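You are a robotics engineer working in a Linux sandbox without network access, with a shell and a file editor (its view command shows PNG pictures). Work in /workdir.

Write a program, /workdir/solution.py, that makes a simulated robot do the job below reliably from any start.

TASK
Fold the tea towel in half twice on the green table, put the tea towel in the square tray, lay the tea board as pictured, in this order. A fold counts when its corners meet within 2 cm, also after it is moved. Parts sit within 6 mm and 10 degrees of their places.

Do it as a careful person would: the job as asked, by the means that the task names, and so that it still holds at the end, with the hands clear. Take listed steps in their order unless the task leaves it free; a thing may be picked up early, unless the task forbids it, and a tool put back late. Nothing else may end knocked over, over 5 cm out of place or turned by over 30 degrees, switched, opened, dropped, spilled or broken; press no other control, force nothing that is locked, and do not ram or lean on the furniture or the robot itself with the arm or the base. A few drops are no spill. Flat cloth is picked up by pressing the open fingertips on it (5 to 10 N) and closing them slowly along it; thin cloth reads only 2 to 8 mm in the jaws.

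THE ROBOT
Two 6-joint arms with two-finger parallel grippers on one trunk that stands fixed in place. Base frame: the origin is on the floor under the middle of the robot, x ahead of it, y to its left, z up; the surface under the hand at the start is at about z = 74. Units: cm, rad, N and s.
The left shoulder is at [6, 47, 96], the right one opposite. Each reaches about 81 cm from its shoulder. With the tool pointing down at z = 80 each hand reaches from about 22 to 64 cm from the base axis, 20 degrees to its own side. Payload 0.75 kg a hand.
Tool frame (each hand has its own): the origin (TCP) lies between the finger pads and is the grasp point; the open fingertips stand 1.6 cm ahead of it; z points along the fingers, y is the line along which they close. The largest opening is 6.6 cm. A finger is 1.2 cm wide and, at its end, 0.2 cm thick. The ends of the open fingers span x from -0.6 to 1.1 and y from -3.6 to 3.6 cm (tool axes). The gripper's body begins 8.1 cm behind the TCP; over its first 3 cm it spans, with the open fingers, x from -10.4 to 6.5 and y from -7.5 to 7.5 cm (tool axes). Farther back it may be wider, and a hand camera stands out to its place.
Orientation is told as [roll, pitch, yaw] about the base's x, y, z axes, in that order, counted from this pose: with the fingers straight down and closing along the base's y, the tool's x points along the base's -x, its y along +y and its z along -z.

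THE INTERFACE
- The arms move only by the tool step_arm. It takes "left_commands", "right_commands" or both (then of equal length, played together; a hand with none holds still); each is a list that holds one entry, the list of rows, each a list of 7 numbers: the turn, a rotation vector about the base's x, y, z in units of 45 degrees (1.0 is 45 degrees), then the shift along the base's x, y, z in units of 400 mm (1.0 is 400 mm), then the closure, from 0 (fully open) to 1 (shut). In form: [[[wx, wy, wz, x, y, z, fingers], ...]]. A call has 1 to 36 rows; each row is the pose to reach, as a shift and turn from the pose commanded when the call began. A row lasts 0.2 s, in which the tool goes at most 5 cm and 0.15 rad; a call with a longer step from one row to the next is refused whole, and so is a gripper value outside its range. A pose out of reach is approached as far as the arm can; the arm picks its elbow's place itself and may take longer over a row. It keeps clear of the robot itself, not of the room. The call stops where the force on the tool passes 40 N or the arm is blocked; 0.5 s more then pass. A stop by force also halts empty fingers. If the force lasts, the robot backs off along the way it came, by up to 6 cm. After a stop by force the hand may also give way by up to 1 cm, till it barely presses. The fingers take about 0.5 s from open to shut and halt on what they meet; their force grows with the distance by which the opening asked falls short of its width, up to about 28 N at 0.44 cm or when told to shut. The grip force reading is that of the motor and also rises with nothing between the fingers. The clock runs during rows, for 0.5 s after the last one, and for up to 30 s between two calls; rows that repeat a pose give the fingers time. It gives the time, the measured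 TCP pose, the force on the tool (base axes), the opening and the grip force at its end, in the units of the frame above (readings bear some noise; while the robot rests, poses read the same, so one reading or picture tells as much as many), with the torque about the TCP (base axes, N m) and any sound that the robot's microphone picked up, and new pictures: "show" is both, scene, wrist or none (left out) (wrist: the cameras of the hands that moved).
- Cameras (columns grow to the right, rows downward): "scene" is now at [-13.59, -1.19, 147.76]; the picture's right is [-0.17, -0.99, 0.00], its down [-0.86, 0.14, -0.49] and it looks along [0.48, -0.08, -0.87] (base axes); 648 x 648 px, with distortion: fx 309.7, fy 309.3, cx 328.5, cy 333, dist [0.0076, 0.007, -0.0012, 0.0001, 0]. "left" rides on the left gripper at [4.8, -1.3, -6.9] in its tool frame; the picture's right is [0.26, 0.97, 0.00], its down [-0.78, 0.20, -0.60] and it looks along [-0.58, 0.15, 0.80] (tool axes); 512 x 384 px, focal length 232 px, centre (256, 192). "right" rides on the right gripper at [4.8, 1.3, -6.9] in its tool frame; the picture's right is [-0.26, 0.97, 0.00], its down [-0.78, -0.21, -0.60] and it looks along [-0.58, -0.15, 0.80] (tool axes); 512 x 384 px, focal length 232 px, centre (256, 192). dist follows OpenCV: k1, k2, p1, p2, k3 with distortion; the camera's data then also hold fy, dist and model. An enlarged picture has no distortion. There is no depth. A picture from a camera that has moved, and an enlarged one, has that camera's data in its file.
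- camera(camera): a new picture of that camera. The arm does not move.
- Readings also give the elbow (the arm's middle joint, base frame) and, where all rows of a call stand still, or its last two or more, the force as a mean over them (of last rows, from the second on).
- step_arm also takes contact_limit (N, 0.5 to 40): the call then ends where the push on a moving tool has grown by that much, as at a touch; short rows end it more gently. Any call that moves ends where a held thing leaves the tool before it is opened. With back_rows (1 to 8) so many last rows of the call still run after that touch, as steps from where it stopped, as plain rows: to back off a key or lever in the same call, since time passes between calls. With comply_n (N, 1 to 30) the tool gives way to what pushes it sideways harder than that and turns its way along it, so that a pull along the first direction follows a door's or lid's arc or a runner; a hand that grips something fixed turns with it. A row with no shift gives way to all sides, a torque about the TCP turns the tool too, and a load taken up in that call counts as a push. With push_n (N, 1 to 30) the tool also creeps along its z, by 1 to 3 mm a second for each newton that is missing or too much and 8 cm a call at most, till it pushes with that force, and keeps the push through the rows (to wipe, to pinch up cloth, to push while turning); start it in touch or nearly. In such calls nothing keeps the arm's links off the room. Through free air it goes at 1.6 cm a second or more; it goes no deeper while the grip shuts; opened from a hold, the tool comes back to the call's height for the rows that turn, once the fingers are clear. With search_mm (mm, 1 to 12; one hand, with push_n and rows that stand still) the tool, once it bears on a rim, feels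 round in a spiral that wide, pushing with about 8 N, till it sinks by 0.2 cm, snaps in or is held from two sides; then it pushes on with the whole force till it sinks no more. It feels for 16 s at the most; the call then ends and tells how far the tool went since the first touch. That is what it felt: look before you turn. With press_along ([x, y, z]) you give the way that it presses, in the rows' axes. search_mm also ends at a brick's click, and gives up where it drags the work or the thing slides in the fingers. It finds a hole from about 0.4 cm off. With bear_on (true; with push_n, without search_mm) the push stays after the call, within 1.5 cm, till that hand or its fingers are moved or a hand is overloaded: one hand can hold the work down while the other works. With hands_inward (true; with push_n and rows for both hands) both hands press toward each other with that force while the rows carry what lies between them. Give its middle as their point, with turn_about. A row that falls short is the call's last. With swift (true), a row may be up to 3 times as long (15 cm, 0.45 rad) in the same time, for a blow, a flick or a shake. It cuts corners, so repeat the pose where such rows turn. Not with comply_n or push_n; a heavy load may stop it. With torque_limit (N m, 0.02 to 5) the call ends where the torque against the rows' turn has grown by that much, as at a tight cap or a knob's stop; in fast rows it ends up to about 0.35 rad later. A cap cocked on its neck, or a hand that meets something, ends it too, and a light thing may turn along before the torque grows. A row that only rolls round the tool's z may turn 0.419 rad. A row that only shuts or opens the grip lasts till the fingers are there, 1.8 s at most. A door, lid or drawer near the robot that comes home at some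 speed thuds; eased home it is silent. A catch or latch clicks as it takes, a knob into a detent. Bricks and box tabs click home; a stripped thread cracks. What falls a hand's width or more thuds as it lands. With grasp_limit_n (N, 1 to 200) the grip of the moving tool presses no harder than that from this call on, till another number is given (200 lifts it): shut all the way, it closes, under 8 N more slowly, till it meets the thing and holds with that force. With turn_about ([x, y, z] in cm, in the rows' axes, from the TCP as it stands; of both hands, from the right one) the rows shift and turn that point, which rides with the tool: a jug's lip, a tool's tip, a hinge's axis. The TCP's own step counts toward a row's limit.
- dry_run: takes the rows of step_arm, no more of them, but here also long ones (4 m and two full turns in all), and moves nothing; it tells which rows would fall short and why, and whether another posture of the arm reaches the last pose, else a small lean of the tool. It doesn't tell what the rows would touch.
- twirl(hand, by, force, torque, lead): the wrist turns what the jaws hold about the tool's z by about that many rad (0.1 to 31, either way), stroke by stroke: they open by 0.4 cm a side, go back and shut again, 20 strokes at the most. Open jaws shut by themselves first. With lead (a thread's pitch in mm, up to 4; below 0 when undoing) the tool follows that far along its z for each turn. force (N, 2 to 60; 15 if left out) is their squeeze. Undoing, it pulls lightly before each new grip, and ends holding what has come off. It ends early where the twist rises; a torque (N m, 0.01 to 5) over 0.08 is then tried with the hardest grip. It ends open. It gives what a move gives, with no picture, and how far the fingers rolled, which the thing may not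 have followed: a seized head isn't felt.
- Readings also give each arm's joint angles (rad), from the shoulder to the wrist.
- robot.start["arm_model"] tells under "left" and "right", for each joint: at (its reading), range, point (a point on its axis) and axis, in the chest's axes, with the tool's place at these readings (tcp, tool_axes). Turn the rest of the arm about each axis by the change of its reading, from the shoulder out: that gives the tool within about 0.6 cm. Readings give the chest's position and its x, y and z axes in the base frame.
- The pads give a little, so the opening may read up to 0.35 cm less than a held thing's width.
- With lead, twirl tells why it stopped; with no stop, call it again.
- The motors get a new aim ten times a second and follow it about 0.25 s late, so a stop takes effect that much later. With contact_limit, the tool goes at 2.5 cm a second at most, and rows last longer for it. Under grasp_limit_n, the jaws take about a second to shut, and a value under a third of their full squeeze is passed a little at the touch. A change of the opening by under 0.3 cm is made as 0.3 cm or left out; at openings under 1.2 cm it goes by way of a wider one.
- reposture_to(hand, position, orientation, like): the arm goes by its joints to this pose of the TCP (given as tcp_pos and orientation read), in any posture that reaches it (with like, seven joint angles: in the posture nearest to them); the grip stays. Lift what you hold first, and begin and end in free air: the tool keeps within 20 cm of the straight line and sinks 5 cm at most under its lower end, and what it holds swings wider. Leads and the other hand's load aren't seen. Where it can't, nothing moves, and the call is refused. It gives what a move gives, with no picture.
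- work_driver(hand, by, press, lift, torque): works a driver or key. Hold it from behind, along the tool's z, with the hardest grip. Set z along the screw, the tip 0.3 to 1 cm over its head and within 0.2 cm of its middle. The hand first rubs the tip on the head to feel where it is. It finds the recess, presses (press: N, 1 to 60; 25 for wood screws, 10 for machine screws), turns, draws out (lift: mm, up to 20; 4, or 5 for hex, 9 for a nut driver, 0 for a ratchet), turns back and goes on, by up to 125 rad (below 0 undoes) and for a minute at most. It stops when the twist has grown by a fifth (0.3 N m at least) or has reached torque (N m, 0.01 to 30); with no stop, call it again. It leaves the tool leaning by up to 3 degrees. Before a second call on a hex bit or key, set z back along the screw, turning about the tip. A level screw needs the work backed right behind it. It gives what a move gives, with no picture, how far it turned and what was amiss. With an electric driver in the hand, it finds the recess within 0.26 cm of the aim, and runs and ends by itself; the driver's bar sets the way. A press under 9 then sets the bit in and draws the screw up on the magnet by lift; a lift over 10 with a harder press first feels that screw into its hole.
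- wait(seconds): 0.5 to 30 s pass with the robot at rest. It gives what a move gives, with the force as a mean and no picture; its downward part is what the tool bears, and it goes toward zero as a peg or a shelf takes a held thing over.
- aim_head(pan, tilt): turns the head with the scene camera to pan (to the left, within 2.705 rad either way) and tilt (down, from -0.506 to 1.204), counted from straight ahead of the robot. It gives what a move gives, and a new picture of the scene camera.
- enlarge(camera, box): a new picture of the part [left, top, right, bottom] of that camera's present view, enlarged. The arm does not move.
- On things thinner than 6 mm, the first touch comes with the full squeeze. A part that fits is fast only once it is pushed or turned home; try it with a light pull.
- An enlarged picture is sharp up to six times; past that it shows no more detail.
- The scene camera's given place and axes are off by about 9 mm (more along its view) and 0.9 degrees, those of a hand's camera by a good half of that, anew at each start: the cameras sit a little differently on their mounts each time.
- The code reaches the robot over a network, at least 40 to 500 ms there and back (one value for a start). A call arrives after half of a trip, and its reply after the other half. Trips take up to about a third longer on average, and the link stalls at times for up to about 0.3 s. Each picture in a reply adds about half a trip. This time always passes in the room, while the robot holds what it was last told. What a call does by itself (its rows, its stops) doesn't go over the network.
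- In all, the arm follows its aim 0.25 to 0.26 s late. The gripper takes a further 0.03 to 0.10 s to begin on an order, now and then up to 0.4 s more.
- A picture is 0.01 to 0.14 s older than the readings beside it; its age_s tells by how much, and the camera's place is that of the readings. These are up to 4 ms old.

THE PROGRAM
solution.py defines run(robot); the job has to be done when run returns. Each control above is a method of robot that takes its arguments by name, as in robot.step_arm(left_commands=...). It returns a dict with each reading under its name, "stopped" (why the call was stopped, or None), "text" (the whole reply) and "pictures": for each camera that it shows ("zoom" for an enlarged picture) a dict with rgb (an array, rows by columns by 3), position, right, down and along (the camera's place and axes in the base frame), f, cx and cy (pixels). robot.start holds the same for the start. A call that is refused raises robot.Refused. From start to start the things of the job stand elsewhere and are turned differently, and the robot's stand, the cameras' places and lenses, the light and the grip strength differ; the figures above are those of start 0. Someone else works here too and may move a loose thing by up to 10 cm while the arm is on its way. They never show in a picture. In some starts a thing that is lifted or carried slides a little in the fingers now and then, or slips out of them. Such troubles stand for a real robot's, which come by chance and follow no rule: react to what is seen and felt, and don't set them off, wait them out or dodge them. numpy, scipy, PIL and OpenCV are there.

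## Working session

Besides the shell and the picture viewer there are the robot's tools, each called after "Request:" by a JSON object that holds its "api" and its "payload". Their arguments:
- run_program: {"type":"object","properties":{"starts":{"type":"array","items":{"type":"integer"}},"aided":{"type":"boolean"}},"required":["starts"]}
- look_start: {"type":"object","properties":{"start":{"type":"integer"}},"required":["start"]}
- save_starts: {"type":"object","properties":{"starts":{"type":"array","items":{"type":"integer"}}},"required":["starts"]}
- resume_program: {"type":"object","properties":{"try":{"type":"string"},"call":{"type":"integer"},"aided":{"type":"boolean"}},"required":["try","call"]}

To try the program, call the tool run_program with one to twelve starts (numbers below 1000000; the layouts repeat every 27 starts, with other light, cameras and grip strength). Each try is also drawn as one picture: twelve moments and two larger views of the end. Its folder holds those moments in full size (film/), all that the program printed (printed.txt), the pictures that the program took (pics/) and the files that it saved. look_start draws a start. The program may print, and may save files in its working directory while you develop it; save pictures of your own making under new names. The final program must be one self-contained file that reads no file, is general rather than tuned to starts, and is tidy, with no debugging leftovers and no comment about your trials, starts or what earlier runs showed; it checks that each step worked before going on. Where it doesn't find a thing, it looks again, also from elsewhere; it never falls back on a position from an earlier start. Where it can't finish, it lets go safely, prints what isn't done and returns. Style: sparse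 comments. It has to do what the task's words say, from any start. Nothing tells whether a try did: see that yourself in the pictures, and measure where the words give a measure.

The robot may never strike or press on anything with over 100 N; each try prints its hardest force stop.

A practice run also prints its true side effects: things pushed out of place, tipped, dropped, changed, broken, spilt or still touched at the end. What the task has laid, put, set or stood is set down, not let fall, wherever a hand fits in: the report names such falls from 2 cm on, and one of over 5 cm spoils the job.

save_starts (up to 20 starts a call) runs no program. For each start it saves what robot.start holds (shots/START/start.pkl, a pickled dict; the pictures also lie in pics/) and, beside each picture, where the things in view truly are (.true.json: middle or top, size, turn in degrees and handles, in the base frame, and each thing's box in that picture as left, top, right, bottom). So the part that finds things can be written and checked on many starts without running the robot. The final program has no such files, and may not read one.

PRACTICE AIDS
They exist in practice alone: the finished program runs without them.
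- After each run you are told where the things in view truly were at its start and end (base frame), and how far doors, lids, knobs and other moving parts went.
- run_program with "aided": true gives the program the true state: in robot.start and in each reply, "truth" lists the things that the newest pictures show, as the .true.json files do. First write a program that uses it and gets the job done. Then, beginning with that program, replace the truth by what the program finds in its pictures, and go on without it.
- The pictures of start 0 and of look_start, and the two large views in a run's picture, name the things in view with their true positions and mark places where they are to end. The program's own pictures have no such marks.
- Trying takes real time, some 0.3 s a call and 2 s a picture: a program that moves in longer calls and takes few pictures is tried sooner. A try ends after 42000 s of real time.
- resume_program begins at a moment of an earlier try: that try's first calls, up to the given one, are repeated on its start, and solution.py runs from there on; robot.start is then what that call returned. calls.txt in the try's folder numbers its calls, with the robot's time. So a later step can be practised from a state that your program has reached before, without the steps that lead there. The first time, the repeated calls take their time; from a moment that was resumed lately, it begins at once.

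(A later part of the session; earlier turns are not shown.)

```bash
cd /workdir; cat src/g_cloth.py; cat exp/w1.py; ls exp; cat exp/r21.py exp/e18.py exp/t3.py exp/dev.py
```

```text
# ---------------------------------------------------------------- seeing the towel

TOWEL = 28.5
CHECK = 3.45
PACE = 0.25


def printed(u, v):
    """How dark the checks are at places on the towel, counted from its white corner."""
    first, second = (np.clip(0.5 + (0.775 - np.abs((w + 0.45) % CHECK - CHECK / 2)) / 0.2, 0, 1) for w in (u, v))
    return first + second + 1.2 * first * second


def standardised(samples):
    return unit(samples - samples.mean(-1, keepdims=True))


def patch(along, across, step=0.2):
    return Grid((along[0], across[0]), (along[1] + 0.01, across[1] + 0.01), step).xy.reshape(-1, 2)


def crossing(first, second):
    """Where two lines meet, each given as a point and a normal."""
    return np.linalg.solve([first[1], second[1]], [first[0] @ first[1], second[0] @ second[1]])


class Cloth:
    """The towel seen from above: its outline, counter-clockwise, and where that is hem and corner."""

    def __init__(self, view, centre, floor, others, ground):
        self.grid = grid = Grid(centre[:2] - 30, centre[:2] + 30, 0.1)
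        red, light, blue = np.moveaxis(grid.rectify(view, view.levels, floor + 0.1), -1, 0)
        self.ink = blue - red - light
        self.mask = towel_patch(view, grid, others, ground[MAP.index(grid.xy)], floor + 0.1)
        if not self.mask.any():
            raise Trouble("the towel is not in sight")
        contours = cv2.findContours(np.uint8(self.mask.T), cv2.RETR_EXTERNAL, cv2.CHAIN_APPROX_NONE)[0]
        points = grid.low + grid.step * max(contours, key=len)[::-1, 0]
        points = ndimage.gaussian_filter1d(points, 1.5, axis=0, mode="wrap")
        way = np.cumsum(norm(points - np.roll(points, 1, 0)))
        self.outline = np.stack([np.interp(np.arange(way[0], way[-1], PACE), way, v) for v in points.T], 1)
        self.tangents = unit(ndimage.gaussian_filter1d(self.outline, 1 / PACE, axis=0, order=1, mode="wrap"))
        self.middle, self.area = grid.xy[self.mask].mean(0), self.mask.sum() * grid.step ** 2

    def likeness(self, origins, directions, points, patterns):
        """How well patches laid at origins along directions match each pattern, at best over small turns and shifts."""
        best = -1.0
        for angle in (-0.14, -0.07, 0.0, 0.07, 0.14):
            along = heading(angle_of(directions) + angle)[:, None]
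            for shift in (-0.15, 0.0, 0.15):
                xy = origins[:, None] + points[:, :1] * along + (points[:, 1:] + shift) * left_of(along)
                seen = sample(self.ink, (xy - self.grid.low)[..., ::-1] / self.grid.step)
                best = np.maximum(best, standardised(seen) @ standardised(patterns).T)
        return best

    @cached_property
    def hems(self):
        """For each point of the outline, its likeness to the towel's white hem and to its blue one."""
        points = patch((-1.9, 1.9), (0.15, 2.95))
        u, v = points.T
        patterns = [printed(u + phase, depth) for depth in (v, TOWEL - v) for phase in np.arange(16) * CHECK / 16]
        return self.likeness(self.outline, self.tangents, points, np.array(patterns)).reshape(-1, 2, 16).max(-1)

    @cached_property
    def tips(self):
        """The outline's sharp points as (index, turn of the outline there, likeness to a corner of the towel)."""
        arm = int(2.2 / PACE)
        onward, back = (unit(np.roll(self.outline, -k, 0) - self.outline) for k in (arm, -arm))
        bend = wrap(angle_of(onward) - angle_of(-back))
        index = np.flatnonzero((bend > 0.7) & (bend == ndimage.maximum_filter1d(bend, 2 * arm + 1, mode="wrap")))
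        points = patch((0.15, 3.0), (0.15, 3.0))
        u, v = points.T
        patterns = np.array([printed(a, b) for a in (u, TOWEL - u) for b in (v, TOWEL - v)])
        along = heading(angle_of(onward + back)[index] - np.pi / 4)
        match = np.max([self.likeness(self.outline[index] + shift * along, along, points, patterns)
                        for shift in (-0.3, -0.15, 0.0)], (0, 2))
        return list(zip(index, bend[index], match))

    def pairs(self, crosswise=0.0):
        """Pairs of outline points to lift the towel by, the best first: (worth, first, second, known to be taut).

        Points on a hem are better than points on a fold, and best if they lie on the same hem.
        Pairs that lie one ahead of the other are worth so much more as crosswise says.
        """
        count, likeness, kind = len(self.outline), self.hems.max(1), self.hems.argmax(1)
        corners, tips = (np.array([index for index, _, match in self.tips if match > least], int) for least in (0.9, 0.72))
        cramped = 4 - np.min(cdist(self.outline, self.outline[tips]), 1, initial=4)
        first, second = np.mgrid[:count:2, :count:2].reshape(2, -1)
        chord, steps = self.outline[second] - self.outline[first], (second - first) % count
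        length, hem = norm(chord), np.clip((likeness - 0.72) / 0.18, 0, 1)
        askew = sum(np.abs(wrap(angle_of(self.tangents[index]) - angle_of(chord))) for index in (first, second))
        hemmed = np.cumsum(np.tile(likeness > 0.85, 2)) * PACE
        hemmed = hemmed[first + steps] - hemmed[first]
        same = ((kind[first] == kind[second]) & (steps * PACE < 27)
                & np.all((corners - first[:, None]) % count > steps[:, None], 1))
        straight = np.clip(1.2 - askew, 0, 1)
        alone = 5 * hem - 1.2 * cramped
        worth = (0.5 * np.minimum(length, 41 - length) + alone[first] + alone[second]
                 + same * hem[first] * hem[second] * (3 + straight * (5 + 0.3 * np.minimum(hemmed, 20))))
        for start, end in zip(corners, np.roll(corners, -1)):
            whole = (end - start) % count
            if norm(self.outline[end] - self.outline[start]) > max(TOWEL - 3.5, whole * PACE - 3.5):
                worth += 6 * ((first - start) % count + steps < whole)
        worth += crosswise * unit(chord)[:, 0] ** 2
        worth[(length < 8) | (length > 26) | (2 * steps > count)] = -np.inf
        taut = same & (straight == 1) & (hemmed > length - 2)
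        while worth.max(initial=-np.inf) > -np.inf:
            best = np.argmax(worth)
            yield worth[best], first[best], second[best], taut[best]
            worth[np.abs(first - first[best]) + np.abs(second - second[best]) < 2.5 / PACE] = -np.inf

    def side(self, outward, low=-0.35, high=0.35):
        """A line along part of the side that faces a direction, as a point and its outward normal."""
        ahead, aside = self.outline @ outward, self.outline @ left_of(outward)
        share = (aside - aside.min()) / np.ptp(aside) - 0.5
        facing = (share > low) & (share < high) & (self.tangents @ left_of(outward) > 0.7)
        points = self.outline[facing & (ahead > np.max(ahead[facing], initial=-np.inf) - 3)]
        if len(points) < 6:
            raise Trouble("the towel has no straight side")
        dx, dy, x, y = cv2.fitLine(np.float32(points), cv2.DIST_L1, 0, 0.01, 0.01)[:, 0].astype(float)
        normal = np.array([dy, -dx])
        return np.array([x, y]), normal * np.sign(normal @ outward)

    @cached_property
    def corners(self):
        """Where the four sides meet: near left, near right, far right, far left."""
        yaw = wrap(4 * enclosing_box(self.outline)[0][2]) / 4
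        sides = [self.side(heading(yaw + quarter * np.pi / 2)) for quarter in (1, 2, 3, 0)]
        return np.array([crossing(sides[k], sides[(k + 1) % 4]) for k in range(4)])

    def end(self, sense):
        """The left and the right corner of the near (-1) or the far (1) end, from the sides right next to them."""
        ahead = heading(wrap(4 * enclosing_box(self.outline)[0][2]) / 4)
        hem = self.side(sense * ahead, -0.42, 0.42)
        return [crossing(hem, self.side(side * left_of(ahead), *sorted(-side * sense * np.array([0.12, 0.45])))) for side in (1, -1)]

    @cached_property
    def ends(self):
        """For each of the corners, the tip of the outline near it that is most like a corner of the towel."""
        index, _, match = map(np.array, zip(*self.tips))
        return self.outline[index[np.argmax(match - 0.08 * cdist(self.corners, self.outline[index]), 1)]]

    @property
    def is_open(self):
        """Whether it lies spread out but for some pleats."""
        return self.area > 0.76 * TOWEL ** 2 and norm(self.ends - np.roll(self.ends, 1, 0)).min() > TOWEL - 9

    @cached_property
    def ears(self):
        """The corners that are turned over."""
        if not self.is_open:
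            return []
        index, _, match = map(np.array, zip(*self.tips))
        lack = cdist(self.corners, self.outline)
        return [k for k in range(4) if 0.85 < lack[k].min() < 6.5 and not np.any((match > 0.88) & (lack[k, index] < 3.5))]

    def flaws(self, width, length):
        """How far the sides differ from a rectangle's, how far the outline strays, and the worst lack at a corner."""
        corners = self.corners
        sides = np.roll(corners, -1, 0) - corners
        inside = np.min([(self.outline - corner) @ left_of(unit(side)) for corner, side in zip(corners, sides)], 0)
        lack = [norm(self.outline - corner).min() for corner in corners]
        return norm(sides) - [width, length, width, length], np.abs(inside).max(), max(lack)

    def beyond(self, point, outward):
        """How far the side that runs near a point lies beyond it; infinite if none does."""
        ahead, aside = ((self.outline - point) @ np.c_[outward, left_of(outward)]).T
        near = ahead[(np.abs(aside) < 2.5) & (np.abs(ahead) < 4)]
        return np.median(near) if len(near) else np.inf

    def evenness(self):
        """The worst local likeness of the top face to one even pattern of checks."""
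        inside = shrunk(self.mask, 12)
        ink = (self.ink - self.ink[inside].mean()) * inside
        yaw = enclosing_box(self.outline)[0][2]
        pattern = 0.0
        for axis in (yaw, yaw + np.pi / 2):
            waves = np.exp(2j * np.pi / CHECK * self.grid.xy[inside] @ heading(axis + np.arange(-0.2, 0.21, 0.02)).T)
            parts = ink[inside] @ waves
            pattern += np.real(waves * np.conj(parts))[:, np.argmax(np.abs(parts))]
        model = np.zeros(ink.shape)
        model[inside] = pattern
        both, first, second = (self.grid.ring_mean(image, 0, 2.6)[inside] for image in (ink * model, ink ** 2, model ** 2))
        return np.min(both / np.sqrt(first * second))

    def whiteness(self, outward):
        """Near 1 if the side that faces a direction is the white hem, near -1 if the opposite one is."""
        facing = self.tangents @ left_of(outward)
        white, blue = np.maximum(self.hems - 0.75, 0).T
        return np.tanh(np.sum((white - blue) * np.sign(facing) * (np.abs(facing) > 0.9)) / 3)

    def halfway(self, near, far, inward):
        """The middle of a side: there a white stripe ends, as counted from the white hem."""
        along, shifts = unit(far - near), np.arange(-1.7, 1.71, 0.05)
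        points = (near + far) / 2 + shifts[:, None] * along
        xy = points[:, None] + np.arange(0.6, 4, 0.1)[:, None] * inward
        rise = np.mean(self.grid.read(self.ink, xy + 0.15 * along) - self.grid.read(self.ink, xy - 0.15 * along), 1)
        middle = points[np.argmax((np.abs(rise) + self.whiteness(-along) * rise) * np.exp(-shifts ** 2 / 3))]
        rim = self.outline[np.argmin(norm(self.outline - middle))]
        return middle + ((rim - middle) @ inward) * inward

    def middle_line(self):
        """The middles of the left and the right side, and the direction from the one to the other."""
        near_left, near_right, far_right, far_left = self.corners
        across = unit(near_right + far_right - near_left - far_left)
        return [self.halfway(near_left, far_left, across), self.halfway(near_right, far_right, -across)], across
def run(robot):
    a=open('/workdir/var.txt').read().split(); s,st,var=a[0],a[1],a[2]
    robot,rig,scene,F=resume(robot,f'/workdir/runs/080_start{s}/st{st}.pkl',False); rig.closure['left']=1.; h='left'
    rig.aim[h]=rig.joints(h)-sag(rig.joints(h))
    def sh(tag,wrist=True):
        p=rig.position(h)+TIP*rig.axes(h)[:,2]; snap(rig,scene.tray[:2],tag,15); c=towel_truth(rig)
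        print(tag,'tip',np.round(p-[0,0,TABLE],1),'jaw',rig.opening(h),'corners',np.round(c.mean(0)-[0,0,TABLE],1),np.round(c[:,2]-TABLE,1),'mis',mism(rig)[-1],'mid-tray',np.round(np.array(robot.truth['tea towel']['centre'][:2])-robot.gauge-scene.tray[:2],1))
        if wrist: snap(rig,p[:2],tag+'L',6.5,p[2]+1.0,h)
    sh('a'); p,ax=rig.pose(h); back=at(-unit(ax[:2,2]),0.); up=ax[:,1]*np.sign(ax[2,1]); print('pitch',np.arccos(-ax[2,2]),'up',up)
    exec(open(f'/workdir/exp/v{var}.py').read(),globals(),dict(locals()))
    sh('z',False)
dev.py
e1.py
e10.py
e11.py
e12.py
e13.py
e14.py
e15.py
e16.py
e17.py
e18.py
e19.py
e2.py
e20.py
e21.py
e22.py
e23.py
e24.py
e25.py
e26.py
e27.py
e28.py
e3.py
e4.py
e5.py
e6.py
e7.py
e8.py
e9.py
h_folder_old.txt
lib0.py
p.py
r14.py
r15.py
r16.py
r17.py
r18.py
r19.py
r20.py
r21.py
t2.py
t3.py
t4.py
t5.py
t6.py
t7.py
t8.py
tl.py
v0.py
v1.py
w1.py
def run(robot): whole(robot,420,1)
import os
def rel(rig,out=AHEAD,order=None):
    c=towel_truth(rig); d=c[:,:2]-c[:,:2].mean(0); o=dict(zip('TABU',order))
    return ' '.join(f'{n}({d[o[n]]@out:.1f},{d[o[n]]@left_of(out):.1f},z{c[o[n],2]-TABLE:.1f})' for n in 'ATUB')+' top %.1f'%(rig.robot.truth['tea towel']['top_z']-TABLE)
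def layers(c0,far):
    d=c0[:,:2]-c0[:,:2].mean(0); s=1 if far=='right' else -1
    return [int(np.argmax(d@(s*np.array(w)))) for w in ([1,1],[-1,1],[-1,-1],[1,-1])]
def strip_rel(rig,o):
    c=towel_truth(rig); return f'T-A {np.round(c[o[0]]-c[o[1]],1)[:2]} U-B {np.round(c[o[3]]-c[o[2]],1)[:2]}'
def absl(rig,o):
    c=towel_truth(rig)[o]-[0,0,TABLE]; return ' '.join(f'{n}({p[0]:.1f},{p[1]:.1f},z{p[2]:.1f})' for n,p in zip('ATUB',c[[1,0,3,2]]))
def say2(*a): print(*a); log('>>>',*a)
class Enough(Exception): pass
def start_number(): return int(os.getcwd().split('start')[-1].split('/')[0].split('_')[0]) if 'start' in os.getcwd() else 0
def instrument(robot,rig,scene,F,limit=1e9,cycles=9,shots=True):
    prep=F.prepare; S=dict(k=0,phase=0,last=0,cycle=0,spin=0.)
    def prepare():
        cl=prep(); S['k']+=1; save_state(rig,scene,f"st{robot.n+1:03d}",folder={k:getattr(F,k) for k in ('place','strip','square','headroom')},o=S.get('o'))
        log('   area %.2f'%(cl.area/TOWEL**2))
        return cl
    F.prepare=prepare
    def hook(name,f):
        g=getattr(F,name); setattr(F,name,lambda *a,**k:f(g,*a,**k))
    def carrying(g,grip,c): r=g(grip,c); S['spin']=r[1][1]; log('   carrying %.1f'%r[0],round(grip.pitch,2),round(grip.yaw,2),np.array(r[1][1:])); return r
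    hook('plan_carrying',carrying)
    def turnplan(g,c):
        r=g(c)
        if S['phase']==2: log('   turning %.1f'%r[0],np.round(c,1).tolist(),r[1] and [(h[0],round(p.gather.pitch,2),round(p.entry.pitch,2),round(p.end.pitch,2),round(p.entry.yaw,2),round(p.end.yaw,2),np.abs(p.steps-TURN).max(0).round(2).tolist()) for h,p in r[1].items()])
< truncated lines 300-319 >
...d(p-[0,0,TABLE],1) for p in tp],absl(rig,S['o']))
        for h in hands:
            if h[0] in wrists: p=F.tips(h); snap(rig,p[:2],tag+h[0].upper(),6.5,p[2]+1.0,h)
    def phase(n):
        def f(g,*a,**k):
            S['phase']=S['last']=n
            if n==1: S['c0']=towel_truth(rig); S['fars']={}; log('   before',mism(rig))
            try: return g(*a,**k)
            finally:
                S['phase']=0
                if n==1: S['o']=layers(S['c0'],S['far']); log('LAYERS',S['o'])
        return f
    hook('fold_once',phase(1)); hook('fold_again',phase(2)); hook('to_tray',phase(3))
    def stage(g,cl):
        r=g(cl); o=S['o']
        try: fl=cl.flaws(TOWEL/2,TOWEL/2); fl=f'{np.round(fl[0],1)} {fl[1]:.1f} {fl[2]:.1f} ev {cl.evenness():.2f} corners {np.round(cl.corners,1).tolist()}'
        except Trouble: fl='-'
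        log('   @ stage',r,absl(rig,o),fl); m=mism(rig)
        say2(('','fold1','fold2','tray')[S['last']],'stage',r,*((m[1],strip_rel(rig,o)) if m[2]>20 else (m[-1],rel(rig,heading(S['spin']) if S['last']==3 else AHEAD,o))))
        return r
    hook('stage',stage)
    def clamp(g,*a):
        r=g(*a); say2('jaws',[rig.opening(h) for h in a[0]]) if not r else log('   jaws',[rig.opening(h) for h in a[0]]); shot('took','l'); return r
    hook('clamp',clamp)
    def enter(g,*a): r=g(*a); shot('in','lr'); return r
    hook('enter',enter)
    def follow(g,steps,**k):
        r=g(steps,**k)
        if S['phase']==2 and k.get('rows')==3: shot('rise','lr')
        if S['phase']==2 and k.get('rows')==4 or S['phase']==3 and k.get('speed')==1.8: shot('land')
        return r
    hook('follow',follow)
    def pressed(g,grips,push):
        r=g(grips,push)
        if S['phase']>=2: log('      press',*[np.round(F.tips(h)-at(x.xy,x.floor),2) for h,x in grips.items()])
        if S['phase']==3 and 'left' in grips and shots: p=F.tips('left'); snap(rig,p[:2],'toutL',6.5,p[2]+1.0,'left')
        return r
    hook('press',pressed)
    def taking(g,c): r=g(c); S['phase']==3 and log('   taking %.1f'%r[0],np.round(c,1).tolist()); return r
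    hook('plan_taking',taking)
    global turning
    turn0=turning
    def turning(hand,grip,start,corners,steps):
        r=turn0(hand,grip,start,corners,steps)
        if S['phase']==2 and rig.closure['left']==1: log('   @ aim',hand,np.round(corners,2).tolist(),'start',start,'grip',grip.xy,'end',np.round(r[-1][0]+TIP*r[-1][1][:,2],2))
        return r
    return S
def keep(rig,v,tag,**kw):
    cv2.imwrite(f'w{rig.robot.n:04d}_{tag}.jpg',v.rgb[...,::-1],[cv2.IMWRITE_JPEG_QUALITY,95]); pickle.dump(dict(f=v.f,centre=v.centre,position=v.position,axes=v.axes,green=v.green,**kw),open(f'w{rig.robot.n:04d}_{tag}.pkl','wb'))
def watch_board():
    trace(Porter,'take','carry','set_aside','search','judge','recheck','make_way')
    for name in ('set_down','travel'):
        def w(f,name=name):
            def g(self,*a):
                r=f(self,*a)
                if not r: log('   FAILED',name)
                return r
            return g
        setattr(Porter,name,w(getattr(Porter,name)))
    lk=Rig.look
    def look(self,*a,**k): self.robot.view=lk(self,*a,**k); return self.robot.view
    Rig.look=look
    for name in ('observe','in_hand'):
        def w(f,name=name):
            def g(self,hand,a,*b):
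                r=f(self,hand,a,*b); kind=a if b else a.kind; exp=b[0] if b else a.foot; got=r[0] if b else (r.foot if r else None)
                t=true_of(self.rig,self.scene,kind,exp); keep(self.rig,self.rig.robot.view,name,kind=kind.name,exp=exp,true=t)
                log(f'   #{self.rig.robot.n} {name} {kind.name} exp',exp,'seen-exp',None if got is None else got-exp,'true-exp',t and t[0]-exp,'tilt',t and t[1],'lev %.1f'%np.degrees(norm(turn_vector(r[1]))) if b else '' if not r else f'{np.degrees(r.tilt):.1f} proof {r.proof:.2f}','open',self.rig.opening(hand))
                return r
            return g
        setattr(Porter,name,w(getattr(Porter,name)))
    fb=Scene.follow_board
    def follow_board(self,view):
        b=self.board; fb(self,view); t=self.rig.robot.truth.get('bamboo tea board')
        if b is not self.board: log('   BOARD moved',self.board-b,'true-mine',t and np.array(t['centre'][:2])-self.rig.robot.gauge-self.board[:2])
    Scene.follow_board=follow_board
def board_only(robot):
    robot,rig,scene=begin(robot); watch_board(); P=Porter(rig,scene)
    try: P.lay_board()
    except Trouble as e: say2('trouble',e); give_up(rig)
    except Exception: log(traceback.format_exc()); print('crash'); give_up(rig)
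    final_report(rig,scene); say2('t',robot.t)
def whole(robot,limit,cycles,shots=True):
    robot,rig,scene=begin(robot); watch_folder(); watch_board(); trace(Folder,'smooth','comb','swivel','retrieve','rub','square_up','shift','take_end'); trace(Porter,'pull')
    P=Porter(rig,scene); F=Folder(rig,scene,P); log('zone',F.place,F.strip,F.square); instrument(robot,rig,scene,F,limit,cycles,shots)
    for step in (F.fold_and_stow,P.lay_board):
        try: step()
        except Enough: say2('enough'); rig.park()
        except Trouble as e: say2('trouble',e); give_up(rig)
        except Exception: log(traceback.format_exc()); print('crash'); give_up(rig)
    final_report(rig,scene)
def fingers(rig,h):
    p,a=rig.pose(h); o=rig.opening(h)/2
    return np.round([p+a@(PAD+[0,s*o,0])-[0,0,TABLE] for s in (1,-1)],2).tolist()
def watch_folder(detail=False):
    trace(Folder,'fetch','unpinch','spread_by_one','stretch','trail','put_down','fold_once','fold_again','to_tray','lies_flat')
    def wrapm(name,after,before=None):
        f=getattr(Folder,name)
        def g(self,*a,**k):
            if before: before(self,*a)
            r=f(self,*a,**k); after(self,r,*a); return r
        setattr(Folder,name,g)
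    def after_pinch(self,r,grips,*a):
        log(f'#{self.rig.robot.n} t={self.rig.robot.t} pinch',r,[(h,g.xy,round(np.degrees(g.yaw)),round(np.degrees(g.pitch)),'tip-aim',self.tips(h)-at(g.xy,TABLE),self.rig.opening(h)) for h,g in grips.items()])
    wrapm('pinch',after_pinch)
    def after_plan(self,r,cloth,*a): log('   plan',round(float(next(cloth.pairs())[0]),1),r and r[1:])
    wrapm('plan_spreading',after_plan)
    if detail:
        def mid(self): 
            hs=[h for h in HANDS if self.tips(h)[2]<TABLE+25] or HANDS; return np.mean([self.tips(h) for h in hs],0)
        def sn(self,tag): m=mid(self); snap(self.rig,m[:2],tag,13,max(TABLE,m[2]-6))
        def after_follow(self,r,steps):
            log('      follow',r,[(h,self.tips(h)-[0,0,TABLE],'err',self.rig.position(h)-p[0]) for h,p in steps[-1].items()])
            if len(steps)>1: sn(self,'f')
        wrapm('follow',after_follow)
        wrapm('press',lambda self,r,grips,*a:log('      pressed',[(h,self.tips(h)-at(g.xy,TABLE)) for h,g in grips.items()]))
    def look(self,points,margin=3.0,floor=TABLE):
        rig=self.rig; view=rig.look("scene",at(points,floor),margin); t=rig.robot.truth.get('tea towel',{})
        n=f's{rig.robot.n:03d}'; cv2.imwrite(n+'.png',view.rgb[...,::-1]); tr=towel_truth(rig) if t else None
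        pickle.dump(dict(f=view.f,centre=view.centre,position=view.position,axes=view.axes,green=view.green,corners=tr,floor=floor,ground=np.packbits(self.scene.ground),middle=(np.min(points,0)+np.max(points,0))/2,others=np.packbits(grown(self.scene.pixels_of_things(view),3))),open(n+'.pkl','wb'))
        log(f'#{rig.robot.n} t={rig.robot.t} rt={time.time()-_t0:.0f} SNAP',None if tr is None else np.round(tr-[0,0,TABLE],1).tolist(),'top',t.get('top_z'))
        return Cloth(view,(np.min(points,0)+np.max(points,0))/2,floor,grown(self.scene.pixels_of_things(view),3),self.scene.ground)
    Folder.look=look
def flaws(cl,w,l):
    try: log('   flaws',cl.flaws(w,l),'corners',cl.corners.tolist() and np.round(cl.corners,1).tolist())
    except Trouble as e: log('   flaws',e)
def mism(rig):
    c=towel_truth(rig); return np.round(np.sort(cdist(c,c)[np.triu_indices(4,1)]),1).tolist()
def resume(robot,path,detail=True):
    d=pickle.load(open(path,'rb')); robot,rig,scene=load_state(robot,path); watch_folder(detail)
    F=Folder.__new__(Folder); F.rig,F.scene,F.porter=rig,scene,Porter(rig,scene); F.__dict__.update(d['folder']); F.map_room()
    return robot,rig,scene,F


import pickle, time, sys
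np.set_printoptions(linewidth=200,suppress=True,precision=2)
_log=open('log.txt','w'); _t0=time.time()
def log(*a): print(*a,file=_log,flush=True)
class Spy:
    def __init__(s,robot): s._r=robot; s.start=robot.start; s.Refused=robot.Refused; s.n=0; s.truth={}; s.t=0; s._note(robot.start)
    def _note(s,r):
        s.t=r.get('time_s',s.t)
        if r.get('truth'):
            s.things=r['truth']; s.truth.update({t['name']:t for t in r['truth']})
    def __getattr__(s,k):
        f=getattr(s._r,k)
        def g(**kw):
            r=f(**kw); s.n+=1; s._note(r)
            if r.get('stopped'): log('   [call',s.n,'stopped]',r['stopped'][:90])
            return r
        return g
def say(rig,h,tag=''):
    l=rig.reading; p,R=rig.pose(h)
    log(f'#{rig.robot.n} t={rig.robot.t} rt={time.time()-_t0:.0f}',tag,h,p,lean_and_yaw(h,p,R),'F',l[h+'_ft_force'],'open',l[h+'_opening'],l[h+'_grip_force'])
_adj=adjust
def adjust(rig,s,b):
    b,m=_adj(rig,s,b); log('adjust',b,[c[0][0] for c in s],m); return b,m
def dump_cal(rig,board,**kw):
    pickle.dump(dict(errors=rig.errors,head=rig.head_errors,board=board,mount=rig.mount,lens=rig.lens['scene'].__dict__,**kw),open('calib.pkl','wb'))
import functools, traceback
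def trace(cls,*names):
    for name in names:
        def wrapit(f,name=name):
            @functools.wraps(f)
            def g(self,*a,**k):
                def sh(x):
                    if isinstance(x,Thing): return f'{x.kind.name}{x.foot}y{x.yaw:.2f}p{x.proof:.2f}'
                    if isinstance(x,Kind): return x.name
                    if isinstance(x,Cloth): return ''
                    if isinstance(x,Plan): return f'<{x.hand} c{x.cost:.1f} l{np.degrees(x.lean):.0f} {np.degrees(x.taking):.0f}>{np.degrees(x.setting):.0f}>'
                    if isinstance(x,np.ndarray): return str(x) if x.size<9 else '.'
                    if isinstance(x,(tuple,list)): return '('+','.join(map(sh,x))+')'
                    if callable(x): return 'f'
                    if isinstance(x,float): return f'{x:.2f}'
                    return str(x)[:60]
                rb=self.rig.robot; pre=' '.join(map(sh,a)); n0=rb.n
                r=f(self,*a,**k)
                log(f'#{n0}-{rb.n} t={rb.t} rt={time.time()-_t0:.0f} {name} {pre} -> {sh(r)}')
                return r
            return g
        setattr(cls,name,wrapit(getattr(cls,name)))
def begin(robot):
    robot=Spy(robot); rig=Rig(robot); rig.park(); rig.aim_head(-0.08,0.87); pano=rig.raw_panorama(); board=calibrate(rig,pano)
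    scene=Scene(rig,board,rig.calibrated('scene',pano)); dump_cal(rig,board,pano=pano.__dict__)
    log('scene',board,scene.tray,[(t.kind.name,t.foot[:2],round(t.proof,2)) for t in scene.loose])
    b=robot.truth.get('bamboo tea board'); robot.gauge=np.array(b['centre'][:2])-board[:2] if b else np.zeros(2); log('gauge',robot.gauge)
    return robot,rig,scene
KN={'cup stand':'cup stand','cup':'celadon cup','pot':'small clay pot','infuser':'steel infuser','lid':'clay lid'}
def true_of(rig,scene,kind,foot):
    T=[t for t in getattr(rig.robot,'things',[]) if t['name']==KN[kind.name]]
    if not T: return None
    t=min(T,key=lambda t:norm(np.array(t['centre'][:2])-foot[:2]))
    return np.r_[np.array(t['centre'][:2])-rig.robot.gauge,t['foot_top_z'][0]],t.get('tilt')
def watch_porter():
    trace(Porter,'approach','take','carry','lay','set_aside','search')
    for name in ('observe','in_hand'):
        def w(f,name=name):
            def g(self,hand,a,*b):
                r=f(self,hand,a,*b); kind=a if b else a.kind; exp=b[0] if b else a.foot; got=r if b else (r.foot if r else None)
                t=true_of(self.rig,self.scene,kind,exp)
                log(f'   #{self.rig.robot.n} {name} {kind.name} exp',exp,'seen-exp',None if got is None else got-exp,'true-exp',t and t[0]-exp,'tilt',t and t[1],'' if b or not r else f'proof {r.proof:.2f} yaw {r.yaw:.2f}','open',self.rig.opening(hand))
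                return r
            return g
        setattr(Porter,name,w(getattr(Porter,name)))
    def wg(f):
        def g(self,hand,position=None,axes=None,opening=None,**k):
            r=f(self,hand,position,axes,opening,**k)
            if position is not None: log('      go',position,'err',self.position(hand)-position)
            return r
        return g
    Rig.go=wg(Rig.go)
def final_report(rig,scene):
    rig.park(); rig.look('scene',at(scene.board,TABLE),22); T=rig.robot.things
    b=[t for t in T if 'tea board' in t['name']][0]; B=np.array([*b['centre'][:2],np.radians(b['yaw'])])
    for t in T:
        if t['name'] in KN.values():
            p=(np.array(t['centre'][:2])-B[:2])@rz(B[2])[:2,:2]; R=np.vstack([POT_RING,STAND_RINGS]); d=(p-R)[np.argmin(norm(p-R))]
            log('FINAL',t['name'],d,'off %.2f'%norm(d),t['foot_top_z'],'tilt',t['tilt'],'yaw',t['yaw']-b['yaw'] if 'pot' in t['name'] else '')
def save_state(rig,scene,name='state',**kw):
    d=dict(rig={k:v for k,v in rig.__dict__.items() if k not in("robot","reading","lens","move")},lens={k:dict(rgb=v.rgb,f=v.f,centre=v.centre,position=v.position,axes=v.axes) for k,v in rig.lens.items()},
      scene={k:v for k,v in scene.__dict__.items() if k not in('rig','view','loose','laid')},loose=[(KINDS.index(t.kind),t.foot,t.yaw,t.proof) for t in scene.loose],laid=[(KINDS.index(t.kind),t.foot,t.yaw,t.proof) for t in scene.laid],gauge=rig.robot.gauge,n=rig.robot.n,**kw)
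    rig.reading=rig.robot.wait(seconds=0.5); d['n']=rig.robot.n
    pickle.dump(d,open(name+'.pkl','wb')); log('STATE',name,'call',rig.robot.n,'t',rig.robot.t)
def load_state(robot,path):
    d=pickle.load(open(path,'rb')); robot=Spy(robot); robot.n=d['n']; robot.gauge=d['gauge']
    rig=Rig.__new__(Rig); rig.__dict__.update(d['rig']); rig.robot=robot; rig.reading=robot.start; rig.lens={k:View(**v) for k,v in d['lens'].items()}
    scene=Scene.__new__(Scene); scene.__dict__.update(d['scene']); scene.rig=rig
    scene.loose,scene.laid=[[Thing(KINDS[k],f,y,p) for k,f,y,p in d[n]] for n in('loose','laid')]
    return robot,rig,scene
def towel_truth(rig):
    t=rig.robot.truth['tea towel']; return np.array(t['own_corners'])-at(rig.robot.gauge,0.)
def snap(rig,c,tag='',margin=21,z=TABLE,cam='scene'):
    v=rig.look(cam,at(c,z),margin); t=rig.robot.truth.get('tea towel',{})
    cv2.imwrite(f's{rig.robot.n:03d}_{tag}.png',v.rgb[...,::-1]); pickle.dump(dict(f=v.f,centre=v.centre,position=v.position,axes=v.axes,green=v.green,corners=towel_truth(rig)),open(f's{rig.robot.n:03d}_{tag}.pkl','wb'))
    log(f'#{rig.robot.n} t={rig.robot.t} rt={time.time()-_t0:.0f} SNAP {tag}',np.round(towel_truth(rig),1).tolist(),'open',t.get('lies_open'),'top',t.get('top_z'),'jaws',[rig.opening(h) for h in HANDS]); return v
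```

```bash
cd /workdir; sed -n 18,42p exp/e18.py; cat exp/v1.py; cat src/a_core.py | sed -n 230,462p
```

```text
        cl=prep(); S['k']+=1; save_state(rig,scene,f"st{robot.n+1:03d}",folder={k:getattr(F,k) for k in ('place','strip','square','headroom')},o=S.get('o'))
        log('   area %.2f'%(cl.area/TOWEL**2))
        return cl
    F.prepare=prepare
    def hook(name,f):
        g=getattr(F,name); setattr(F,name,lambda *a,**k:f(g,*a,**k))
    def carrying(g,grip,c): r=g(grip,c); S['spin']=r[1][1]; log('   carrying %.1f'%r[0],round(grip.pitch,2),round(grip.yaw,2),np.array(r[1][1:])); return r
    hook('plan_carrying',carrying)
    def turnplan(g,c):
        r=g(c)
        if S['phase']==2: log('   turning %.1f'%r[0],np.round(c,1).tolist(),r[1] and [(h[0],round(p.gather.pitch,2),round(p.entry.pitch,2),round(p.end.pitch,2),round(p.entry.yaw,2),round(p.end.yaw,2),np.abs(p.steps-TURN).max(0).round(2).tolist()) for h,p in r[1].items()])
        return r
    hook('plan_turning',turnplan)
    def halving(g,c,far): r=g(c,far); S.setdefault('fars',{})[far]=r[0]; S['far']=min(S['fars'],key=S['fars'].get); log('   halving',far,r[0],r[2]); return r
    hook('plan_halving',halving)
    def slide(g,gr,s): log('   slide',[(h,x.xy,round(x.pitch,2),np.atleast_2d(s[h])[-1]) for h,x in gr.items()]); return g(gr,s)
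    hook('slide',slide)
    def passes(g,*a):
        if robot.t>limit: raise Enough()
        return g(*a)
    hook('plan_spreading',passes)
    def spread(g):
        S['cycle']+=1
        if S['cycle']>cycles: raise Enough()
        k=S['k']; r=g(); say2('flat after',S['k']-k-1,'t',robot.t); return r
w=3.8
q=p+w/2*up+(-0.8)*UP
rig.move({h:[(q,ax,w)]},rows=4); sh('b')
rig.move({h:[(q+2*(back+.15*UP),ax,None)]},rows=2); sh('c')
rig.move({h:[(q+4*back+1.8*UP,ax,None)]},rows=2); sh('d')
rig.move({h:[(rig.position(h)+3*UP-3*ax[:,2],None,None)]},rows=2); sh('e')
rig.park()

    def ray(self, pixels):
        return at((np.asarray(pixels) - self.centre) / self.f, 1.0) @ self.axes.T

    def on_plane(self, pixels, z):
        rays = self.ray(pixels)
        return self.position + rays * ((z - self.position[2]) / np.minimum(rays[..., 2:], -1e-3))

    def pixels_per_cm(self, points):
        return self.f / np.maximum((points - self.position) @ self.axes[:, 2], 0.1)

    def inside(self, pixels, margin=1):
        return np.all((pixels >= margin) & (pixels < np.array(self.rgb.shape[1::-1]) - 1 - margin), -1)


def sample(image, pixels):
    pixels = np.asarray(pixels, np.float32)
    return cv2.remap(image, pixels[..., 0], pixels[..., 1], cv2.INTER_LINEAR)


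def disc(radius):
    size = 2 * int(round(radius)) + 1
    return cv2.getStructuringElement(cv2.MORPH_ELLIPSE, (size, size))


def grown(mask, radius):
    return cv2.dilate(np.uint8(mask), disc(radius)) > 0


def shrunk(mask, radius):
    return cv2.erode(np.uint8(mask), disc(radius)) > 0


class Grid:
    """A patch of a level plane as an array: rows along x, columns along y."""

    def __init__(self, low, high, step):
        self.low, self.step = np.asarray(low, float), step
        axes = [np.arange(a, b, step) for a, b in zip(low, high)]
        self.xy = np.stack(np.meshgrid(*axes, indexing="ij"), -1)
        self.shape = self.xy.shape[:2]

    def rectify(self, view, image, z):
        return sample(image, view.project(at(self.xy, z)))

    def read(self, image, xy):
        index = (np.asarray(xy)[..., :2] - self.low) / self.step
        flat = ndimage.map_coordinates(image, index.reshape(-1, 2).T, order=1)
        return flat.reshape(index.shape[:-1])

    def index(self, xy):
        index = np.round((np.asarray(xy)[..., :2] - self.low) / self.step).astype(int)
        return tuple(np.moveaxis(np.clip(index, 0, np.array(self.shape) - 1), -1, 0))

    def distance_to(self, mask):
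        return cv2.distanceTransform(np.uint8(~mask), cv2.DIST_L2, cv2.DIST_MASK_PRECISE).clip(0, 1e3) * self.step

    def outline(self, mask):
        return self.low + self.step * cv2.convexHull(np.argwhere(mask).astype(np.int32))[:, 0]

    def peak(self, image):
        return self.xy[np.unravel_index(np.argmax(image), self.shape)]

    def ring_mean(self, image, inner, outer):
        n = int(outer / self.step) + 1
        radius = np.hypot(*np.mgrid[-n:n + 1, -n:n + 1]) * self.step
        kernel = ((radius >= inner) & (radius <= outer)).astype(np.float32)
        return cv2.filter2D(image.astype(np.float32), -1, kernel / kernel.sum(), borderType=cv2.BORDER_CONSTANT)


# ---------------------------------------------------------------- the robot

class Rig:
    """The robot in true coordinates: readings and commands pass through the calibration."""

    def __init__(self, robot):
        self.robot, self.reading = robot, robot.start
        self.errors = {hand: ARM_USUAL for hand in HANDS}
        self.head_errors = np.zeros(6)
        self.closure = {hand: 0.0 for hand in HANDS}
        self.aim = {hand: self.joints(hand) - sag(self.joints(hand)) for hand in HANDS}
        self.lens = {name: View.of(picture) for name, picture in robot.start["pictures"].items()}
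        self.green = {name: view.table_colour() for name, view in self.lens.items()}
        self.mount = {}
        for hand in HANDS:
            position, axes = self.read_pose(hand)
            self.mount[hand] = (axes.T @ (self.lens[hand].position - position), axes.T @ self.lens[hand].axes)

    def read_pose(self, hand):
        axes = Rotation.from_euler("xyz", self.reading[hand + "_orientation"]).as_matrix() @ FINGERS_DOWN
        return np.array(self.reading[hand + "_tcp_pos"]), axes

    def pose(self, hand):
        return true_pose(hand, *self.read_pose(hand), self.errors[hand])

    def position(self, hand):
        return self.pose(hand)[0]

    def axes(self, hand):
        return self.pose(hand)[1]

    def opening(self, hand):
        return self.reading[hand + "_opening"]

    def true_camera(self, camera, view, errors=None):
        """Where a camera really is, given the place that came with its picture."""
        if camera == "scene":
            errors = self.head_errors if errors is None else errors
            return view.position + errors[3:], turn(errors[:3]) @ view.axes
        errors = self.errors[camera] if errors is None else errors
        offset, turned = self.mount[camera]
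        axes = view.axes @ turned.T
        position, axes = true_pose(camera, view.position - axes @ offset, axes, errors)
        return position + axes @ (offset + errors[9:12]), axes @ turned @ turn(errors[6:9])

    def calibrated(self, camera, view):
        return view.placed(*self.true_camera(camera, view), self.green[camera])

    def camera_now(self, camera):
        lens = self.lens[camera]
        if camera != "scene":
            position, axes = self.read_pose(camera)
            lens = lens.placed(position + axes @ self.mount[camera][0], axes @ self.mount[camera][1])
        return self.calibrated(camera, lens)

    def aim_head(self, pan, tilt):
        self.reading = self.robot.aim_head(pan=pan, tilt=tilt)
        self.lens["scene"] = View.of(self.reading["pictures"]["scene"])

    def raw_look(self, camera, points, margin=0.0):
        """A picture enlarged on some points, with a margin in cm round them."""
        lens = self.camera_now(camera)
        size = np.array(lens.rgb.shape[1::-1])
        points = np.reshape(points, (-1, 3))
        pixels, pad = lens.project(points), margin * lens.pixels_per_cm(points)[:, None]
        low, high = (pixels - pad).min(0), (pixels + pad).max(0)
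        box = size * np.clip(np.max((high - low) / size), 1 / 6, 1)
        if box[0] > 0.9 * size[0] and camera != "scene":
            return View.of(self.robot.camera(camera=camera)["pictures"][camera])
        corner = np.clip((low + high - box) / 2, 0, size - box)
        reply = self.robot.enlarge(camera=camera, box=[int(v) for v in (*corner, *(corner + box))])
        return View.of(reply["pictures"]["zoom"])

    def look(self, camera, points, margin=0.0):
        return self.calibrated(camera, self.raw_look(camera, points, margin))

    def raw_panorama(self):
        """The whole work area as one sharp picture of the scene camera."""
        tiles = [self.raw_look("scene", at([[21, y + 19], [21, y - 19], [96, y]], TABLE), 2) for y in (-44, -6, 32)]
        f = max(tile.f for tile in tiles)
        lows = [-tile.centre * f / tile.f for tile in tiles]
        highs = [low + np.array(tile.rgb.shape[1::-1]) * f / tile.f for low, tile in zip(lows, tiles)]
        origin = np.min(lows, 0)
        size = tuple((np.max(highs, 0) - origin).astype(int).tolist())
        canvas = np.zeros((size[1], size[0], 3), np.uint8)
        for tile, low in zip(tiles, lows):
            affine = np.c_[np.eye(2) * f / tile.f, low - origin]
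            covered = cv2.warpAffine(np.full(tile.rgb.shape[:2], 255, np.uint8), affine, size) == 255
            canvas[covered] = cv2.warpAffine(tile.rgb, affine, size)[covered]
        return View(canvas, f, -origin, tiles[0].position, tiles[0].axes)

    def joints(self, hand):
        return inverse(hand, *self.read_pose(hand))

    def play(self, tracks, **options):
        """Run rows of true (position, axes, closure) for one or both hands; tells why it stopped."""
        before = {hand: self.joints(hand) for hand in tracks}
        aims, ends = {}, {}
        for hand, rows in tracks.items():
            q = before[hand]
            slack = np.clip(q - sag(q) - self.aim[hand], -friction(q), friction(q))
            aims[hand] = [(*forward(hand, q - slack - sag(q)), self.closure[hand])]
            for position, axes, closure in rows:
                last, q = q, inverse(hand, *nominal_pose(hand, position, axes, self.errors[hand]))
                slack = np.clip(slack - 8 * wrap(q - last), -friction(q), friction(q))
                aims[hand].append((*forward(hand, q - slack - sag(q)), closure))
            ends[hand] = q, slack
        stopped = self.send(within_limits(aims), options)
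        for hand in tracks:
            q, (end, slack) = self.joints(hand), ends[hand]
            slid = (np.abs(q - before[hand]) > 0.004) & (np.abs(slack) >= friction(end)) | ("push_n" in options)
            self.aim[hand] = q - sag(q) - np.clip(slack + ~slid * (q - end), -friction(q), friction(q))
        return stopped

    def send(self, aims, options):
        for first in range(0, len(next(iter(aims.values()))) - 1, 36):
            commands = {}
            for hand, rows in aims.items():
                (position, axes, _), *rows = rows[first:first + 37]
                commands[hand + "_commands"] = [[
                    [*(turn_vector(a @ axes.T) / (np.pi / 4)).tolist(), *((p - position) / 40).tolist(),
                     float(np.clip(closure, 0, 1))] for p, a, closure in rows]]
                self.closure[hand] = rows[-1][2]
            self.reading = self.robot.step_arm(**commands, **options)
            if self.reading["stopped"]:
                return self.reading["stopped"]
        return None

    def move(self, goals, speed=4.2, spin=0.125, rows=1, **options):
        """Go through waypoints (position, axes, opening) in straight lines; None keeps a value."""
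        state = {}
        for hand in goals:
            position, axes = self.pose(hand)
            state[hand] = np.r_[position, lean_and_yaw(hand, position, axes), self.closure[hand]]
        tracks = {hand: [] for hand in goals}
        for waypoints in zip(*goals.values()):
            ends = {}
            for hand, (position, axes, opening) in zip(goals, waypoints):
                end = ends[hand] = state[hand].copy()
                if position is not None:
                    end[:3] = position
                if axes is not None:
                    end[3:6] = lean_and_yaw(hand, end[:3], axes)
                if opening is not None:
                    end[6] = 1 - opening / JAW
            count = int(np.ceil(max(rows, *(max(norm((ends[h] - state[h])[:3]) / speed,
                                                norm((ends[h] - state[h])[3:6]) / spin) for h in goals))))
            for hand in goals:
                for s in np.linspace(state[hand], ends[hand], count + 1)[1:]:
                    tracks[hand].append((s[:3], turn([s[3], s[4], 0]) @ tool(s[5]), s[6]))
            state = ends
        return self.play(tracks, **options)

    def go(self, hand, position=None, axes=None, opening=None, **options):
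        return self.move({hand: [(position, axes, opening)]}, **options)

    def park(self, hands=HANDS):
        goals = {}
        for hand in hands:
            position = self.position(hand)
            raised = at(position, max(position[2], 92))
            goals[hand] = [(raised, None, None), (PARK[hand], tool(bearing(hand, PARK[hand])), JAW)]
        self.move(goals)
```

```bash
cd /workdir; for d in runs/080_start*; do echo "== $d $(grep -h halving $d/log.txt | awk '{print $2,substr($3,1,4)}' | tr '\n' ' ')"; grep -A1 '@ stage' $d/log.txt | grep -v '^--' | paste - - | sed -E 's/.*@ stage ([0-9]).*B\([^)]*\) (\[.*\] [0-9.]+ [0-9.]+ ev [-0-9.]+) corners.*>>> (fold1|fold2|tray) stage [0-9] ([0-9.]+).*/  \3 st\1 true \4  \2/' | cut -c1-90; done
```

```text
== runs/080_start100 right 5.59 
  fold1 st1 true 0.7  [-0.4 14.4  0.3 14.7] 0.4 0.6 ev 0.70
  fold2 st2 true 1.6  [0.2 0.  1.2 0.1] 0.9 1.2 ev 0.50
  tray st3 true 2.3  [-0.3  0.2 -0.3 -0.4] 1.2 1.3 ev 0.16
== runs/080_start101 right 4.54 
  fold1 st1 true 3.0  [-0.1 14.1 -0.  14.3] 0.8 0.5 ev 0.71
  fold2 st2 true 3.8  [ 0.5  0.8  1.5 -1.4] 0.7 0.8 ev 0.19
  tray st0 true 2.9  [-0.2  0.9 -2.   2. ] 1.5 2.3 ev 0.21
== runs/080_start104 
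== runs/080_start105 right 6.63 
  fold1 st1 true 2.6  [ 0.1 14.5  0.2 15.3] 1.0 1.0 ev 0.40
  fold2 st1 true 2.5  [ 0.4 14.3  0.1 15.3] 1.1 0.9 ev 0.43
  fold2 st0 true 1.4  [ 0.7 15.2 -1.4 12.7] 1.5 1.9 ev -0.43
== runs/080_start106 right 5.30 
  fold1 st1 true 0.6  [ 0.1 14.4 -0.2 14.5] 0.4 0.6 ev 0.77
  fold2 st2 true 1.6  [ 0.4 -0.2  0.7 -0.4] 0.3 0.5 ev 0.47
  tray st3 true 1.4  [ 1.4 -0.3  1.  -0.5] 0.7 0.9 ev 0.33
== runs/080_start107 right 2.91 
  fold1 st1 true 0.8  [ 0.1 13.9  0.2 14.5] 0.4 0.5 ev 0.74
  fold2 st2 true 1.4  [ 0.3 -1.7  0.   0.6] 0.4 0.6 ev 0.05
  tray st0 true 2.0  [ 0.3  0.  -0.5 -0.4] 0.9 1.3 ev -0.03
== runs/080_start81 right 3.23 
  fold1 st1 true 0.8  [ 0.1 14.2  0.1 14.8] 0.6 0.6 ev 0.76
  fold2 st2 true 1.3  [ 0.3 -0.   0.6  0.1] 0.6 0.9 ev 0.43
  tray st0 true 3.5  [ 0.9  1.1 -0.4  0.3] 1.9 3.0 ev -0.02
== runs/080_start82 right 5.81 
  fold1 st1 true 0.5  [ 0.  14.3  0.1 14.6] 0.4 0.6 ev 0.76
  fold2 st1 true 0.4  [-0.  14.   0.  14.5] 0.4 0.6 ev 0.75
  fold2 st2 true 1.0  [ 0.4  0.  -0.2 -0. ] 0.3 0.5 ev 0.43
  tray st2 true 1.0  [ 0.3 -0.2 -0.1  0.3] 0.3 0.5 ev 0.61
  tray st3 true 0.7  [ 0.6  0.3  0.3 -0.4] 0.5 0.8 ev 0.38
== runs/080_start84 right 2.90 
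  fold1 st1 true 0.7  [ 0.1 14.3  0.2 14.7] 0.7 0.6 ev 0.78
  fold2 st2 true 1.3  [ 0.3 -1.8  0.8 -0.3] 0.3 0.4 ev 0.13
  tray st0 true 1.2  [-0.2  1.2 -0.7 -0.5] 1.6 1.4 ev -0.38
== runs/080_start86 right 5.99 
  fold1 st1 true 1.1  [-0.  13.9  0.1 15. ] 0.6 0.9 ev 0.75
  fold2 st1 true 1.1  [ 0.2 14.  -0.2 15.1] 0.7 0.8 ev 0.64
  fold2 st2 true 1.6  [ 0.4  0.4  0.8 -0.7] 0.6 0.8 ev 0.06
  tray st2 true 1.4  [ 0.2 -0.1  0.8  0.1] 0.6 0.7 ev 0.52
  tray st3 true 1.4  [ 0.3 -0.1 -0.  -0.3] 0.3 0.5 ev 0.31
== runs/080_start98 
== runs/080_start99 right 6.42 
  fold1 st1 true 0.5  [-0.3 14.3  0.1 14.8] 1.0 1.4 ev 0.76
  fold2 st1 true 0.5  [-0.2 13.1  0.3 14.9] 1.0 1.4 ev 0.39
  fold2 st2 true 1.3  [ 0.7  0.2  0.7 -0.4] 0.8 0.8 ev 0.30
  tray st2 true 1.4  [ 0.7 -0.   0.5  0.1] 0.7 0.8 ev 0.62
  tray st0 true 7.4  [ 1.3  1.2 -1.5 -0.7] 1.7 1.9 ev 0.20
```

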